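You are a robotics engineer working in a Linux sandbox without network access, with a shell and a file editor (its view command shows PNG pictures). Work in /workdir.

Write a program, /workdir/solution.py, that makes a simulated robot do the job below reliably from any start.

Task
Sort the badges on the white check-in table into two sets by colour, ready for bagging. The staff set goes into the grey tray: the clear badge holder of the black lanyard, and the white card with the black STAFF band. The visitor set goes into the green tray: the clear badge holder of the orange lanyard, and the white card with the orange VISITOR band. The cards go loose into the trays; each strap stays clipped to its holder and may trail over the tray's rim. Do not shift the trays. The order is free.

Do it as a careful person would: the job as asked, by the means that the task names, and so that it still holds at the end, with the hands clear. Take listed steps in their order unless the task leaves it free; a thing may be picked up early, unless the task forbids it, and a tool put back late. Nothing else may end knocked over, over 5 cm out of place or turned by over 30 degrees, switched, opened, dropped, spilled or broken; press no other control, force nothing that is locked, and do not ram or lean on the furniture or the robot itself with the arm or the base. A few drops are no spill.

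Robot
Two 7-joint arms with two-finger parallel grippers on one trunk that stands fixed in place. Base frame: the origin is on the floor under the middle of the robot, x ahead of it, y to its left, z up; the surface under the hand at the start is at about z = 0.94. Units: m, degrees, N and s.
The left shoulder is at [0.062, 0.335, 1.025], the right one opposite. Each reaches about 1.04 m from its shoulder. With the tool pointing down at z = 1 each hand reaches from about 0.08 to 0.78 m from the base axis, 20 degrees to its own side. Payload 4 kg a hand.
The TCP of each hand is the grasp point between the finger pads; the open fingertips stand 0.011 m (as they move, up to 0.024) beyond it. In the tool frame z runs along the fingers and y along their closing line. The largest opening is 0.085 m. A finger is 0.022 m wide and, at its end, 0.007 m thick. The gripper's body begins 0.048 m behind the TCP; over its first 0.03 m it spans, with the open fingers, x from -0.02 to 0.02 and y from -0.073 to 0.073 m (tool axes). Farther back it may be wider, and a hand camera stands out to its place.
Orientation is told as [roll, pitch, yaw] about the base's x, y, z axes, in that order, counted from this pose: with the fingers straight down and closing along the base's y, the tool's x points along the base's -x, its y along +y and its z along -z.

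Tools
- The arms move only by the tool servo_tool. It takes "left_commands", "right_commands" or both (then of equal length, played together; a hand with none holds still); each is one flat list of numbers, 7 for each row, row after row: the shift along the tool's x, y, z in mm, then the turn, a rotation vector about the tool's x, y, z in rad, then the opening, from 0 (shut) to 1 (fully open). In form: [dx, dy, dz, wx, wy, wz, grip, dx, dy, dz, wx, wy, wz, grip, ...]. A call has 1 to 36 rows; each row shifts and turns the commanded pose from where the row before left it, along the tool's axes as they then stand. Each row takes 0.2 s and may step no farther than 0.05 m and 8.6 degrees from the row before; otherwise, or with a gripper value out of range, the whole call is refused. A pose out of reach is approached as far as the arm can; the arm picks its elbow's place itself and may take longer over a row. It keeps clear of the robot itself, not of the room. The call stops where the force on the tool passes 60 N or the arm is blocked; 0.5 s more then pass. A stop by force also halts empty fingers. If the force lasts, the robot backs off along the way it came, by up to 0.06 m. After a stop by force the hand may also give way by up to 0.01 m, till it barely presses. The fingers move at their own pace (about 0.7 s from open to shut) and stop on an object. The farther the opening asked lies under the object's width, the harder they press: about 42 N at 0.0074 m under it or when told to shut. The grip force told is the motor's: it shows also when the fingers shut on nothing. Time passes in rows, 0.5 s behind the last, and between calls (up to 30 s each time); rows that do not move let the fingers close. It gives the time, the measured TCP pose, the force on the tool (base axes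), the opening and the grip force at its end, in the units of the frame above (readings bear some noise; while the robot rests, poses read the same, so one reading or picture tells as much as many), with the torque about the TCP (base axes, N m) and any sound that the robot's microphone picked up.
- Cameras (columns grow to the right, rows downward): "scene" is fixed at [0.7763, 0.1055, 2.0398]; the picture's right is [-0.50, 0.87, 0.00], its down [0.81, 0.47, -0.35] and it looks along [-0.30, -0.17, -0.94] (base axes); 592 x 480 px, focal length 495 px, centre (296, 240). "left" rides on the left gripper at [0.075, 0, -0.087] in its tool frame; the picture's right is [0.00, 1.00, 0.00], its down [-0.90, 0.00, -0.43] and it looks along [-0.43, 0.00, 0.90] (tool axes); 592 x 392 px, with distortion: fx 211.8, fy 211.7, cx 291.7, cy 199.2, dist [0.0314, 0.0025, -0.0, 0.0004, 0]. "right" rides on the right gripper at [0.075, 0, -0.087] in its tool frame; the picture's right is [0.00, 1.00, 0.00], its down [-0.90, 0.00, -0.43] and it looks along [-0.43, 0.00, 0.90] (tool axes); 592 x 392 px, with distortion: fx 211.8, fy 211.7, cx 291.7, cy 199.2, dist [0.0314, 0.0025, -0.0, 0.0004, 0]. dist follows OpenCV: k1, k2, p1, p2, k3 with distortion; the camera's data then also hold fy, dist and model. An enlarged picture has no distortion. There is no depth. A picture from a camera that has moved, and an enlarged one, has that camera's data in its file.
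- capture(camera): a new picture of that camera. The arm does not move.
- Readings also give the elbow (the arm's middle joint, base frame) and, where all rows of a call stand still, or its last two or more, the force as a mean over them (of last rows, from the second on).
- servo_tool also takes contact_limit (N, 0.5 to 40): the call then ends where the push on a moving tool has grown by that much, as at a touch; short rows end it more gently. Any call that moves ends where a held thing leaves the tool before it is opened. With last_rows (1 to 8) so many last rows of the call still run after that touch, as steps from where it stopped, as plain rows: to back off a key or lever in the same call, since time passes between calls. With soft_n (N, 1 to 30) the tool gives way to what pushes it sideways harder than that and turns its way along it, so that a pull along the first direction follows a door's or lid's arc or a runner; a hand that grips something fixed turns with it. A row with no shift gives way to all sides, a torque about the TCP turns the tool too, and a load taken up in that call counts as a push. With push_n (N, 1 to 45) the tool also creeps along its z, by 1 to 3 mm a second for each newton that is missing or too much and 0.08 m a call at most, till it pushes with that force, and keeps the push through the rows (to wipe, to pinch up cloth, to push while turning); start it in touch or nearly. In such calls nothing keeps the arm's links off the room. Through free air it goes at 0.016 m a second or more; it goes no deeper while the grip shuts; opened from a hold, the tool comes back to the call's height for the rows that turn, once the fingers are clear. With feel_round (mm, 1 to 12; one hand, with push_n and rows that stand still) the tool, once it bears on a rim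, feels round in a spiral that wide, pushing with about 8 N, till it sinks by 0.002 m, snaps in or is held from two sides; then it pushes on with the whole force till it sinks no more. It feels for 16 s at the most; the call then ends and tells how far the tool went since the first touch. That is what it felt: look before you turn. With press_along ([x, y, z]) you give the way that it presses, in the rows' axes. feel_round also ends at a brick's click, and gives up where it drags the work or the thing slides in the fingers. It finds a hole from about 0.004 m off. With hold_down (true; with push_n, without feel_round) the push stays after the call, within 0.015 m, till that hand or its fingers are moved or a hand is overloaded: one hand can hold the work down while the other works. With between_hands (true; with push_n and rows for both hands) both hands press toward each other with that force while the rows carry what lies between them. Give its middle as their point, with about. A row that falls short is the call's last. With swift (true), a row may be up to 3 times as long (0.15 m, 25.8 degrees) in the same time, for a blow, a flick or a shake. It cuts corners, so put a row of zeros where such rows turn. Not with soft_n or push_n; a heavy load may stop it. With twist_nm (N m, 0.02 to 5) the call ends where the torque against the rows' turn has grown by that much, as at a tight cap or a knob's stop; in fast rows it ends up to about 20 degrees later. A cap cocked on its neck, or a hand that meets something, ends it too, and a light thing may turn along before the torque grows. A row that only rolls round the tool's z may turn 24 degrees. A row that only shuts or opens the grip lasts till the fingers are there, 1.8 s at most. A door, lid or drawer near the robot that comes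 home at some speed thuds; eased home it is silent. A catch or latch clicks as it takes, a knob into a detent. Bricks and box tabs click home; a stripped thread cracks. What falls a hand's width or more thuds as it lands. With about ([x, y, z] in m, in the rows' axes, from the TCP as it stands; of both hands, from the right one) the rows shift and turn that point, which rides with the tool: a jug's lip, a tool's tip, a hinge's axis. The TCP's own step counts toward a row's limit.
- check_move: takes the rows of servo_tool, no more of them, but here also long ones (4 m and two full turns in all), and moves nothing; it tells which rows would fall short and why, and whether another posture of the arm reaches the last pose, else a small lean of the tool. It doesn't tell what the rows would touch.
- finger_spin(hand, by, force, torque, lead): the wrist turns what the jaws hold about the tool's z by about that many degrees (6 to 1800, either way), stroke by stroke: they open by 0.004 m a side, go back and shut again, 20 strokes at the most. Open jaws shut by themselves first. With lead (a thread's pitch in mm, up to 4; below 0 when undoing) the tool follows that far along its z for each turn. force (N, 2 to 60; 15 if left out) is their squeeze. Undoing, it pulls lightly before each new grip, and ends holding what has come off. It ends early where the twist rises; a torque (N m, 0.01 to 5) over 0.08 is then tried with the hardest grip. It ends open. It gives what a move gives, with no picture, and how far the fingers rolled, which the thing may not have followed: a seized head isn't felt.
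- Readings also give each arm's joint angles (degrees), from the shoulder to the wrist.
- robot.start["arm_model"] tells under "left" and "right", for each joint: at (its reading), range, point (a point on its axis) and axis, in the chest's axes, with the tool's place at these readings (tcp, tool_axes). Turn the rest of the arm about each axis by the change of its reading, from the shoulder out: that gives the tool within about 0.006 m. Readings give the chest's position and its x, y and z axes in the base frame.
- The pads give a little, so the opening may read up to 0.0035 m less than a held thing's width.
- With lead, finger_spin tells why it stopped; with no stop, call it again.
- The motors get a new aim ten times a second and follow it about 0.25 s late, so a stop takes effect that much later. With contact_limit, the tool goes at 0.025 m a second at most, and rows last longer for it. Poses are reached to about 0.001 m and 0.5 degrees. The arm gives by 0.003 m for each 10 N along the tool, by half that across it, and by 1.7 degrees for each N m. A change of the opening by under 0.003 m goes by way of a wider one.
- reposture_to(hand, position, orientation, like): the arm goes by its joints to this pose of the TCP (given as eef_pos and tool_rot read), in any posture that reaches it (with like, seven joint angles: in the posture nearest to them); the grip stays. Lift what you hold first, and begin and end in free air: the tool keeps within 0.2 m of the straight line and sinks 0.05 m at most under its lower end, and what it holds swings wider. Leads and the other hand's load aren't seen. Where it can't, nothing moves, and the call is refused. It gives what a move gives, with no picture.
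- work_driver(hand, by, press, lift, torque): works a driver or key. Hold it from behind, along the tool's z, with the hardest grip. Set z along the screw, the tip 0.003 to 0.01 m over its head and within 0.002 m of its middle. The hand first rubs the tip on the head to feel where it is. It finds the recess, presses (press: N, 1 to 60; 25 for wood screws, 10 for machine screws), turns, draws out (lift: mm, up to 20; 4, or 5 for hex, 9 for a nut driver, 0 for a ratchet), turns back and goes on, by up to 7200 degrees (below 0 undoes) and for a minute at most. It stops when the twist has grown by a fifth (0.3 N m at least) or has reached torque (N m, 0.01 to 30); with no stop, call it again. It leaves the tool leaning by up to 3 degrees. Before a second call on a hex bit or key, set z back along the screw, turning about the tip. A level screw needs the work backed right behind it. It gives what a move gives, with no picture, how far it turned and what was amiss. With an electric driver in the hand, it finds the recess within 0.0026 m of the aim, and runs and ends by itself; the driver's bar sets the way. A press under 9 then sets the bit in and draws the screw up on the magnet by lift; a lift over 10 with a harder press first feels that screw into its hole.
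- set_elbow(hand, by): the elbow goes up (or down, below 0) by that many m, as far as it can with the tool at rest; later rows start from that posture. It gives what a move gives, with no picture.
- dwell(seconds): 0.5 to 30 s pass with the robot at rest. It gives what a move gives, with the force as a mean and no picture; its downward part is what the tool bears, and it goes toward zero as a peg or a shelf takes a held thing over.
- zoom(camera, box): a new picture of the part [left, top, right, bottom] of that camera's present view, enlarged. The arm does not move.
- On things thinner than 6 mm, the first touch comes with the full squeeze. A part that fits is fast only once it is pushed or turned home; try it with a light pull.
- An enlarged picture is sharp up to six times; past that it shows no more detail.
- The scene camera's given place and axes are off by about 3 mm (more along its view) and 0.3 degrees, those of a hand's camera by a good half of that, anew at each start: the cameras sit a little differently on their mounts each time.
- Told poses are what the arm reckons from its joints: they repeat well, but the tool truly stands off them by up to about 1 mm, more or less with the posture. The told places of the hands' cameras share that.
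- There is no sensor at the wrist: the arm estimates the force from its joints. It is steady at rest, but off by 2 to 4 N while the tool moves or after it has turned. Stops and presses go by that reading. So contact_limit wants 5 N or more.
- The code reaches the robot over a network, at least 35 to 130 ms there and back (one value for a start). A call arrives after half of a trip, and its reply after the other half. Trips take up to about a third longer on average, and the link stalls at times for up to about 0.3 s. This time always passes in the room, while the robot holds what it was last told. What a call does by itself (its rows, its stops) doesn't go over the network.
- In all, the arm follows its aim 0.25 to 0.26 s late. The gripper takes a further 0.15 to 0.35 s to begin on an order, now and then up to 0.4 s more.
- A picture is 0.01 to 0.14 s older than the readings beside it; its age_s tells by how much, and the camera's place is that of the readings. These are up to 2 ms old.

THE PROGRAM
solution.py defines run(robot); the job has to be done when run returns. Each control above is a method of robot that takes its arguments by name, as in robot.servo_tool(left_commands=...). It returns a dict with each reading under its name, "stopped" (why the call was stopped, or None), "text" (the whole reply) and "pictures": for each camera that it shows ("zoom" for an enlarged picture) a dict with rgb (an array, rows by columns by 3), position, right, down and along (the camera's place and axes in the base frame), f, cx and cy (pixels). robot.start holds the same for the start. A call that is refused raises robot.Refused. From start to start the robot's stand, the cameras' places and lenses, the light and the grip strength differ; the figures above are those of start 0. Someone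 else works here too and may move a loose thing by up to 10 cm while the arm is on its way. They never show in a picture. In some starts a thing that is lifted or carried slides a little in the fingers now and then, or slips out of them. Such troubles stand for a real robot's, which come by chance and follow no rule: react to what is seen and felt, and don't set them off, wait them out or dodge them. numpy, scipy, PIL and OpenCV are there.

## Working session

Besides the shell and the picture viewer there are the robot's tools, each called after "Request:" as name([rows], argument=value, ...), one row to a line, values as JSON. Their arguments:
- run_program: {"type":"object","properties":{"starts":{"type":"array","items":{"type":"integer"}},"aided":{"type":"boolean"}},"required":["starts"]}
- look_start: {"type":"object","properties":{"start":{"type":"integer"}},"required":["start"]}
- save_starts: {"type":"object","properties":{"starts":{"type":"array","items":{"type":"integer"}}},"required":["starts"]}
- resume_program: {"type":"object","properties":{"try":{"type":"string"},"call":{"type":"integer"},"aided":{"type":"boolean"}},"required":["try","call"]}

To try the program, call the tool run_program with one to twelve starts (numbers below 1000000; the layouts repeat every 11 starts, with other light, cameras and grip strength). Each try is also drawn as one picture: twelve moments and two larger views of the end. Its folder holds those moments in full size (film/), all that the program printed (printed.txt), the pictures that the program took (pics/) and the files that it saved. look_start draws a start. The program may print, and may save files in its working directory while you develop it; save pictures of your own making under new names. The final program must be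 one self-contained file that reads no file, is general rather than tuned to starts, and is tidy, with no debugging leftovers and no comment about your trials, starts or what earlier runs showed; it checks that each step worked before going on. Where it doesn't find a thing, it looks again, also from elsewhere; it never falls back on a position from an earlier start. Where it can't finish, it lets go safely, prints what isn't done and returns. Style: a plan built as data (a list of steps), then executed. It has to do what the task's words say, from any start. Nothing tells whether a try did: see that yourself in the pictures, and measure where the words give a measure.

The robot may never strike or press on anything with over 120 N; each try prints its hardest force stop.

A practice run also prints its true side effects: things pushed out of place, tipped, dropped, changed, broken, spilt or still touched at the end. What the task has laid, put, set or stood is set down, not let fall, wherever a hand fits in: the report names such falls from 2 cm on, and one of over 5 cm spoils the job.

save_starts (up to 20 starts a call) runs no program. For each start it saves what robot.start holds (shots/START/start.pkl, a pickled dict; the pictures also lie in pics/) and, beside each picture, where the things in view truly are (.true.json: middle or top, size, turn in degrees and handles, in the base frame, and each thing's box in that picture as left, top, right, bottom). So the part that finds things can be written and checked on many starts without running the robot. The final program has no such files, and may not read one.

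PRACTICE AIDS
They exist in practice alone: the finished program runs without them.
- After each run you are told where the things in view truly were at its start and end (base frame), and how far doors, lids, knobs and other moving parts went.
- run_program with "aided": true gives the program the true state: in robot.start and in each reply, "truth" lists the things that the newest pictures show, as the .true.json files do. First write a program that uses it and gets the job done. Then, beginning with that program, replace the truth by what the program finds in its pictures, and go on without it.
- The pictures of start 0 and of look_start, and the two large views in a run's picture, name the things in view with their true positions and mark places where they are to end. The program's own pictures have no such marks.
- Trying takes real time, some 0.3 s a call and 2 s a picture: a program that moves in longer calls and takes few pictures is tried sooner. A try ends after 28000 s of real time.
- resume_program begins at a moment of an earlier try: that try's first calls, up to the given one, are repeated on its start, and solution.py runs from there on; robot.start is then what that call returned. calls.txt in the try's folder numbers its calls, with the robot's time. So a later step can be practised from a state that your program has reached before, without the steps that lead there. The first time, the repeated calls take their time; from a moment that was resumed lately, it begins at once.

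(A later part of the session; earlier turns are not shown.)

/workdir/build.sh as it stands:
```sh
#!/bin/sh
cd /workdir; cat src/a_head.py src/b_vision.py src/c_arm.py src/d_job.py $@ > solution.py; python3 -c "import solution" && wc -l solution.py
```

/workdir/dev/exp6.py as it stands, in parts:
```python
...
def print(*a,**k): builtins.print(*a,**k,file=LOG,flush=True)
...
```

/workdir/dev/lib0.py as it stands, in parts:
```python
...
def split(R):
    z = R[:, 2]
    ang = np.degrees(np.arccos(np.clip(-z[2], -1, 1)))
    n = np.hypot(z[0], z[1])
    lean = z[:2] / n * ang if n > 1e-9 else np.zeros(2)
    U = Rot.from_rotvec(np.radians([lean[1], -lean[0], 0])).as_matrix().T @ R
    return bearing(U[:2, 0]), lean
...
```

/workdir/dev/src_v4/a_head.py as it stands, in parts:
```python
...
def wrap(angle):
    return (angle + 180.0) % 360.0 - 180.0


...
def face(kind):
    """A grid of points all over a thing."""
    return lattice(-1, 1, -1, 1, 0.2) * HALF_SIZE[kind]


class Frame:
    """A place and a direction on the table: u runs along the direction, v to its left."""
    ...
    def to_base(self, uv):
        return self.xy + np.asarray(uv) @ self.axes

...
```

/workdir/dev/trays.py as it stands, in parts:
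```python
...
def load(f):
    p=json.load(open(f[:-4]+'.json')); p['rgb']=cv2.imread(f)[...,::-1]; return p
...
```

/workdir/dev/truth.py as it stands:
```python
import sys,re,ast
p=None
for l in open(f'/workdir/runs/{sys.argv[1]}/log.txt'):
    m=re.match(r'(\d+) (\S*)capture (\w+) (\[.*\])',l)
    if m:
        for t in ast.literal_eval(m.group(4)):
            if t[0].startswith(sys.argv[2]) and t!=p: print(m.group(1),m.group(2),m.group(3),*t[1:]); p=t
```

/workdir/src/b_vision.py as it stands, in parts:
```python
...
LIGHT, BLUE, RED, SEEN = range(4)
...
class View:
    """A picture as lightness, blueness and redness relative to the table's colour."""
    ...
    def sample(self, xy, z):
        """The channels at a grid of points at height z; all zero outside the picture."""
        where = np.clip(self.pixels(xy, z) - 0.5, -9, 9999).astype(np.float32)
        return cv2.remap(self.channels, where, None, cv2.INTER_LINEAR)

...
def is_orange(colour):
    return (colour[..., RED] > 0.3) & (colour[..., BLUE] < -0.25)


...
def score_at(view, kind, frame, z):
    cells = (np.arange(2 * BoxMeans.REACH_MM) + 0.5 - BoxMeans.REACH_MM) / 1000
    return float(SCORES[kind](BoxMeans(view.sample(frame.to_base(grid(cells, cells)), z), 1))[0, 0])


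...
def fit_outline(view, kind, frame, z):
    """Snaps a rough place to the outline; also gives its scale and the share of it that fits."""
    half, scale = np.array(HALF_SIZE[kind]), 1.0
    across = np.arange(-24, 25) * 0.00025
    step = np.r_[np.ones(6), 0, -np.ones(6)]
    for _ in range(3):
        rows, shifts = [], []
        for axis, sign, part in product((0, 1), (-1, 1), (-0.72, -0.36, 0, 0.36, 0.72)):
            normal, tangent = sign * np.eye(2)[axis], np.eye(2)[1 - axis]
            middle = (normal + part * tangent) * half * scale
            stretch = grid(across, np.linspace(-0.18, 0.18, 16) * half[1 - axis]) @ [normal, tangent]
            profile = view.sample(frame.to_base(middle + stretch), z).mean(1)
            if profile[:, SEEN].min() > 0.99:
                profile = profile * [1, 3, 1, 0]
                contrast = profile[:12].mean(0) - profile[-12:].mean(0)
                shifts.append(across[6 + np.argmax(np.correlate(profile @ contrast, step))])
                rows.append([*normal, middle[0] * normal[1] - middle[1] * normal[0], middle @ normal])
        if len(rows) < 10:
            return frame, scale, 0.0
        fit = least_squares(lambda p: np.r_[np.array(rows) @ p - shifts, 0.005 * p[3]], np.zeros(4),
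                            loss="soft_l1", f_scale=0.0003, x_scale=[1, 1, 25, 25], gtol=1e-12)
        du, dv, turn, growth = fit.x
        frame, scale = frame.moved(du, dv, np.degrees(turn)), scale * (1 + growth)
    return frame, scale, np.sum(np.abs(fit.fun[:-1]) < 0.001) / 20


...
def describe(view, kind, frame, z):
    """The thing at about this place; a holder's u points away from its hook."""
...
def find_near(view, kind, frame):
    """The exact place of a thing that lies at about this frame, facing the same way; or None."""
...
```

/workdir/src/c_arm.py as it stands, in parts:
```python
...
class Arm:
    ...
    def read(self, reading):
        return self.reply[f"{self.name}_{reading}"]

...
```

View /workdir/viz/s.png

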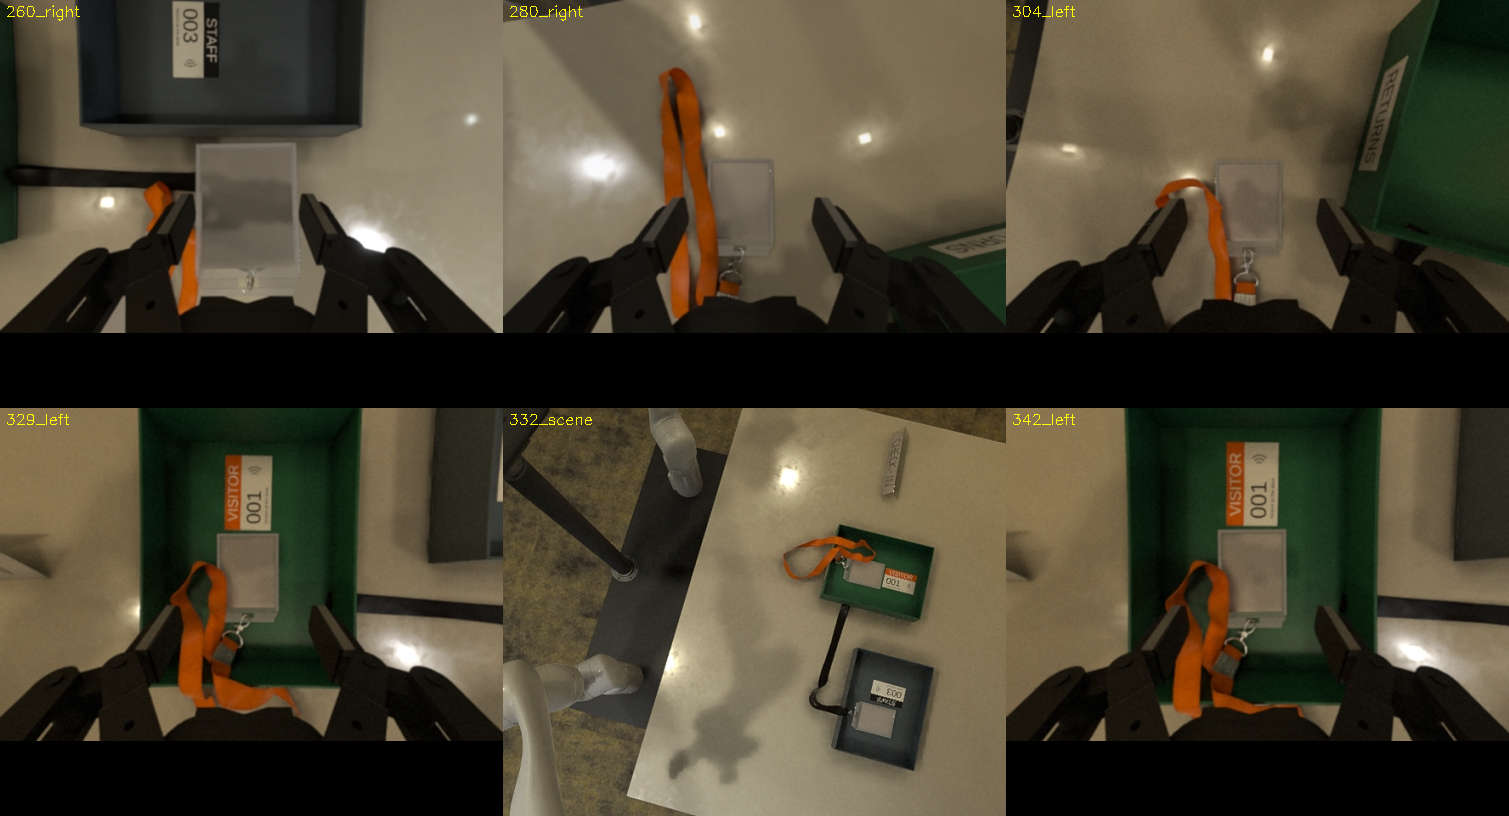

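```bash
cd /workdir && cat > dev/turns.py <<'EOF'
import sys,re,glob
for d in sorted(sum((glob.glob(f'/workdir/runs/{a}*') for a in sys.argv[1:]),[])):
    L=open(d+'/log.txt').read().splitlines(); cur=[]
    for l in L:
        if 'slide_to_edge' in l and 'wipe' in l and ' w0.06' in l: cur.append(re.sub(r'.*glide ([lr]) t([\d.]+) p\S+ \S+ (\S+)\] r(\[.*?\]) F(\[.*?\]) (w\S+ g\S+) q\[.*?\](.{0,18}).*',r'\1 \4 F\5 \6\7',l))
        elif cur and 'capture' in l: cap=l
        elif cur and 'find_near' in l:
            x,y,a=map(float,re.search(r'F\((.*?)\)',l)[1].split(','))
            t=min(((abs(float(u)-x)+abs(float(v)-y),float(w)) for u,v,w in re.findall(r"'access', \[([-\d.]+), ([-\d.]+), [\d.]+\], ([-\d.]+)",cap)))
            print(d[-11:],f'off {t[0]:.3f} lag {(t[1]-a+90)%180-90:.0f}',*cur[-2:],sep=' | '); cur=[]
EOF
python3 dev/turns.py 028 030 034; python3 dev/truth.py 034_start48 orange | head -20; python3 - <<'EOF'
import sys; sys.path.insert(0,'/workdir/dev')
from trays import *
for n in ('329_left','342_left'):
    v=View(load(f'/workdir/runs/034_start48/pics/{n}.png')); f=Frame([0.651,0.12],1); z=0.943
    print(np.exp(v.table)-8, np.round(v.sample(f.to_base(0.7*face('holder')),z).mean((0,1)),3), score_at(v,'holder',f,z), fit_outline(v,'holder',f,z)[1:], describe(v,'holder',f,z)[2:])
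EOF
```

```text
028_start37 | off 0.002 lag -1 | r [0.0, 0.3, -161.9] F[-2.9, -2.5, 15.1] w0.0614 g4.4  | r [0.0, 0.6, -90.2] F[-1.1, 0.4, 16.9] w0.0621 g5.0 
028_start37 | off 0.005 lag -1 | l [0.0, 0.4, -169.6] F[3.8, 0.4, 15.9] w0.0614 g5.3  | l [-0.2, -0.3, -90.6] F[0.0, -1.8, 17.3] w0.0621 g5.7 
028_start38 | off 0.010 lag -18 | r [-0.8, 15.9, -175.5] F[6.1, 0.0, 15.7] w0.062 g4.7  | r [-0.8, 14.8, -90.8] F[1.1, 1.8, 16.9] w0.0636 g5.5 
028_start38 | off 0.004 lag 0 | r [-0.3, 0.4, -90.8] F[-3.7, 1.0, 16.2] w0.062 g5.0 
028_start38 | off 0.005 lag 1 | l [0.4, 0.5, 162.5] F[1.1, -4.7, 15.3] w0.0629 g5.7  | l [-0.5, -0.5, 90.0] F[1.8, -0.3, 16.3] w0.0624 g4.6 
028_start41 | off 0.025 lag -21 | r [0.9, 31.1, -153.8] F[2.8, -7.4, 16.1] w0.0621 g5.0  | r [0.2, 31.4, -90.4] F[-0.5, 2.0, 18.2] w0.0613 g3.8 
028_start41 | off 0.011 lag -2 | l [0.7, 0.7, -154.7] F[4.6, -5.0, 16.7] w0.0629 g6.5  | l [-0.4, 0.8, -90.2] F[-0.6, 0.7, 16.2] w0.0624 g5.7 
030_start39 | off 0.007 lag -1 | r [-0.6, 0.5, 179.8] F[5.4, 0.8, 14.6] w0.0621 g4.8  | r [-0.1, 0.1, -90.6] F[0.7, 0.7, 15.6] w0.0621 g4.8 
030_start39 | off 0.005 lag 1 | l [-0.3, 0.5, -179.8] F[-0.4, 5.1, 16.2] w0.0623 g6.1  | l [0.1, 0.4, 90.6] F[-1.3, 0.5, 17.2] w0.0623 g4.9 
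030_start45 | off 0.004 lag -1 | r [-0.4, 0.5, 179.5] F[5.8, 0.5, 14.5] w0.062 g4.6  | r [0.0, 0.1, -90.0] F[2.5, -0.9, 16.6] w0.0624 g5.6 
030_start45 | off 0.003 lag 1 | l [-0.5, 0.7, -179.7] F[4.0, 4.2, 15.6] w0.0624 g5.7  | l [0.4, 0.7, 90.6] F[0.6, 0.5, 15.5] w0.062 g4.7 
034_start38 | off 0.020 lag -61 | r [-1.0, 15.7, 176.2] F[4.3, -0.2, 14.8] w0.0624 g3.5  | r [-1.1, 14.9, -90.3] F[-0.3, 2.0, 13.6] w0.0676 g4.9 
034_start38 | off 0.005 lag -6 | r [0.3, 15.0, -151.3] F[-2.1, -6.1, 16.8] w0.0629 g6.0  | r [-0.5, 15.9, -91.1] F[1.1, 0.6, 16.9] w0.0629 g5.0 
034_start38 | off 0.001 lag 1 | l [-0.5, -0.1, 90.2] F[-1.3, -3.2, 15.6] w0.0624 g5.2 
034_start44 | off 0.001 lag -50 | r [0.0, 0.3, -157.3] F[5.7, 1.0, 13.1] w0.0623 g5.4  | r [-0.7, 0.1, -89.9] F[0.4, 1.5, 10.2] w0.0651 g6.1 
034_start44 | off 0.006 lag -1 | r [0.0, 0.7, -140.0] F[1.5, -1.5, 14.8] w0.0617 g4.1  | r [-0.1, 0.1, -90.6] F[-1.1, -0.5, 15.9] w0.0617 g4.6 
034_start48 | off 0.007 lag 4 | r [-1.3, 0.6, 170.4] F[3.0, 4.3, 18.7] w0.0644 g6.1  | r [0.4, 1.0, 90.5] F[-1.0, -0.2, 16.0] w0.064 g6.0 
034_start48 | off 0.006 lag -55 | l [0.1, 0.4, -168.6] F[4.6, 2.5, 14.1] w0.0656 g5.5 
034_start48 | off 0.003 lag -1 | l [0.8, 0.1, -145.1] F[-0.5, -4.3, 12.3] w0.0636 g6.0  | l [-0.3, 0.3, -90.8] F[0.2, -2.1, 14.7] w0.0632 g4.8 
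9 survey> scene [0.235, -0.08, 0.942] -180.0 0
81 perform>locate>survey> scene [0.245, 0.026, 0.942] 153.0 0
103 perform>slide_to_edge>push>aim> right [0.243, 0.001, 0.942] 126.0 0
117 perform>carry> scene [0.243, 0.0, 0.942] 126.0 0
119 perform>carry> scene [0.465, -0.1, 0.942] 165.0 0
251 perform>carry> scene [0.464, -0.101, 0.949] 166.0 2
257 perform>locate>survey> scene [0.452, 0.002, 0.942] 104.0 1
277 perform>pick_up>take>aim> left [0.452, 0.005, 0.942] 102.0 0
282 perform>carry> scene [0.45, 0.006, 0.95] 103.0 1
284 perform>carry> scene [0.482, 0.133, 1.03] 1.0 1
293 perform>confirm> left [0.651, 0.12, 0.945] 1.0 0
[124.99997 107.00001  75.99999] [-0.059  0.081  0.003  1.   ] 0.5404273867607117 (np.float64(1.0852384157846342), np.float64(0.45)) (np.float64(0.12725626041594607), np.float64(1.0852384157846342), np.float64(1.082870367390138))
[124.99997  107.99999   77.999985] [-0.083  0.061  0.012  1.   ] 0.5179737210273743 (np.float64(1.0752728544169667), np.float64(0.45)) (np.float64(0.15388011920371414), np.float64(1.0752728544169667), np.float64(1.1407407377605085))
```

```bash
cd /workdir && cat > dev/near.py <<'EOF'
import sys,re,ast,pickle,os; sys.path.insert(0,'/workdir/dev')
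from trays import *
if not os.path.exists('/tmp/near.pkl'):
    C=[]
    for d in sorted(sum((glob.glob(f'/workdir/runs/0{a}_*') for a in (24,26,27,28,30,34)),[])):
        names=[l.split() for l in open(d+'/calls.txt') if l[0].isdigit()]
        seq=[int(n[0]) for n in names if n[-1] in('capture','zoom')]
        files=[f for f in sorted(glob.glob(d+'/pics/*.png'),key=lambda f:int(f.split('/')[-1].split('_')[0])) if '/000_' not in f][-len(seq):]
        fn=dict(zip(seq,files))
        for l in open(d+'/log.txt'):
            m=re.match(r'(\d+) \S*capture (\w+) ?(.*)',l)
            if m: cap,truth=int(m[1]),m[3]
            if "find_near ['holder'" in l:
                x,y,a=map(float,re.search(r'F\((.*?)\)',l)[1].split(','))
                for n,c,yw,tl in ast.literal_eval(truth):
                    if n in('long b','orange') and np.hypot(c[0]-x,c[1]-y)<0.025: C.append((fn[cap],(x,y,a),c,yw,tl))
    pickle.dump(C,open('/tmp/near.pkl','wb'))
E=[]
for f,(x,y,a),c,yw,tl in pickle.load(open('/tmp/near.pkl','rb')):
    v=View(load(f)); r=find_near(v,'holder',Frame([x,y],a)); t=r and describe(v,'holder',r,0.943)
    e=r and (round(1000*np.linalg.norm(r.xy-c[:2]),1),round(abs(wrap(2*(r.yaw-yw))/2),1),round(float(t.score),2))
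    if e: E.append(e)
    if not e or e[0]>3.5 or e[1]>2 or e[2]<0.6: print(f[14:],tl,e)
print(len(E),np.mean(E,0))
EOF
./build.sh; python3 dev/near.py; python3 - <<'EOF'
from dev.sub import sub
sub('src/b_vision.py',[('''            if profile[:, SEEN].min() > 0.99:
''','''            under_strap = kind == "holder" and is_orange(profile).any()
            if profile[:, SEEN].min() > 0.99 and not under_strap:
''')])
EOF
./build.sh; python3 dev/near.py
```

```text
1124 solution.py
024_start37/pics/404_left.png 5 (np.float64(1.7), 1.8, 0.55)
024_start37/pics/406_left.png 5 (np.float64(2.1), 2.8, 0.57)
024_start37/pics/422_left.png 5 (np.float64(1.7), 2.1, 0.54)
024_start37/pics/424_left.png 5 (np.float64(1.7), 2.4, 0.5)
024_start37/pics/440_left.png 5 (np.float64(2.1), 2.0, 0.53)
024_start37/pics/442_left.png 5 (np.float64(2.3), 2.6, 0.47)
024_start37/pics/458_left.png 5 (np.float64(1.9), 2.2, 0.46)
024_start37/pics/460_left.png 5 (np.float64(2.2), 2.7, 0.54)
024_start37/pics/476_left.png 5 (np.float64(1.8), 1.8, 0.52)
024_start37/pics/478_left.png 5 (np.float64(2.0), 2.5, 0.56)
024_start37/pics/494_left.png 5 (np.float64(2.1), 2.1, 0.54)
024_start37/pics/496_left.png 5 (np.float64(1.8), 2.6, 0.55)
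024_start39/pics/617_left.png 27 (np.float64(3.6), 0.6, 0.64)
026_start37/pics/356_right.png 31 (np.float64(6.0), 7.1, 0.4)
026_start38/pics/173_right.png 17 None
026_start38/pics/175_right.png 17 (np.float64(2.7), 0.3, 0.54)
034_start48/pics/329_left.png 0 None
128 [1.81328125 0.56796875 0.85742187]
1125 solution.py
024_start37/pics/404_left.png 5 (np.float64(2.3), 0.1, 0.54)
024_start37/pics/422_left.png 5 (np.float64(1.5), 1.3, 0.57)
024_start37/pics/440_left.png 5 (np.float64(2.4), 0.2, 0.56)
024_start37/pics/442_left.png 5 (np.float64(1.4), 2.0, 0.57)
024_start37/pics/460_left.png 5 (np.float64(1.9), 2.1, 0.74)
024_start37/pics/476_left.png 5 (np.float64(2.3), 0.1, 0.54)
024_start37/pics/478_left.png 5 (np.float64(0.8), 1.7, 0.59)
024_start37/pics/496_left.png 5 (np.float64(0.7), 1.7, 0.56)
024_start38/pics/341_left.png 7 (np.float64(1.3), 0.3, 0.5)
024_start39/pics/617_left.png 27 (np.float64(3.6), 0.6, 0.64)
026_start37/pics/356_right.png 31 (np.float64(6.0), 7.1, 0.4)
026_start38/pics/173_right.png 17 None
026_start38/pics/175_right.png 17 (np.float64(2.7), 0.3, 0.54)
034_start48/pics/329_left.png 0 (np.float64(1.0), 1.2, 0.41)
129 [1.74651163 0.46589147 0.86457364]
```

```bash
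cd /workdir && ./build.sh && python3 dev/lint.py; md5sum solution.py; cp solution.py dev/final_v5.py; cp -r src dev/src_v5; grep -n "open(\|truth\|DBG\|print(\|import \|#" solution.py | cut -c1-130
```

```text
1125 solution.py
unused run 1109
e36172922f069a1a12f2cbae025ed72a  solution.py
8:from collections import Counter, namedtuple
9:from itertools import dropwhile, product
11:import cv2
12:import numpy as np
13:from scipy.ndimage import gaussian_filter1d
14:from scipy.optimize import least_squares
15:from scipy.spatial import ConvexHull
16:from scipy.spatial.transform import Rotation
41:# ---------------------------------------------------------------- plane geometry
93:# ---------------------------------------------------------------- vision
423:# ---------------------------------------------------------------- arms
615:# ---------------------------------------------------------------- grips and ways
626:# Holds as (behind, depth) with their forces: deep past the table's edge, or with the tips on the table.
632:# How far a card's middle lies inside the table's edge when it is turned and when it is taken.
635:# Places in a tray, from its middle, by the way it is entered.
736:# ---------------------------------------------------------------- what is where
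864:# ---------------------------------------------------------------- the steps
974:    # choosing how to go about it
1023:    # parts that several steps share
1083:# ---------------------------------------------------------------- the plan
1118:            print(f"{item.name if item else 'arms'}, {action.__name__}: {setback}")
1125:            print(f"Not done: the {item.name} is not in the {item.tray} tray.")
```

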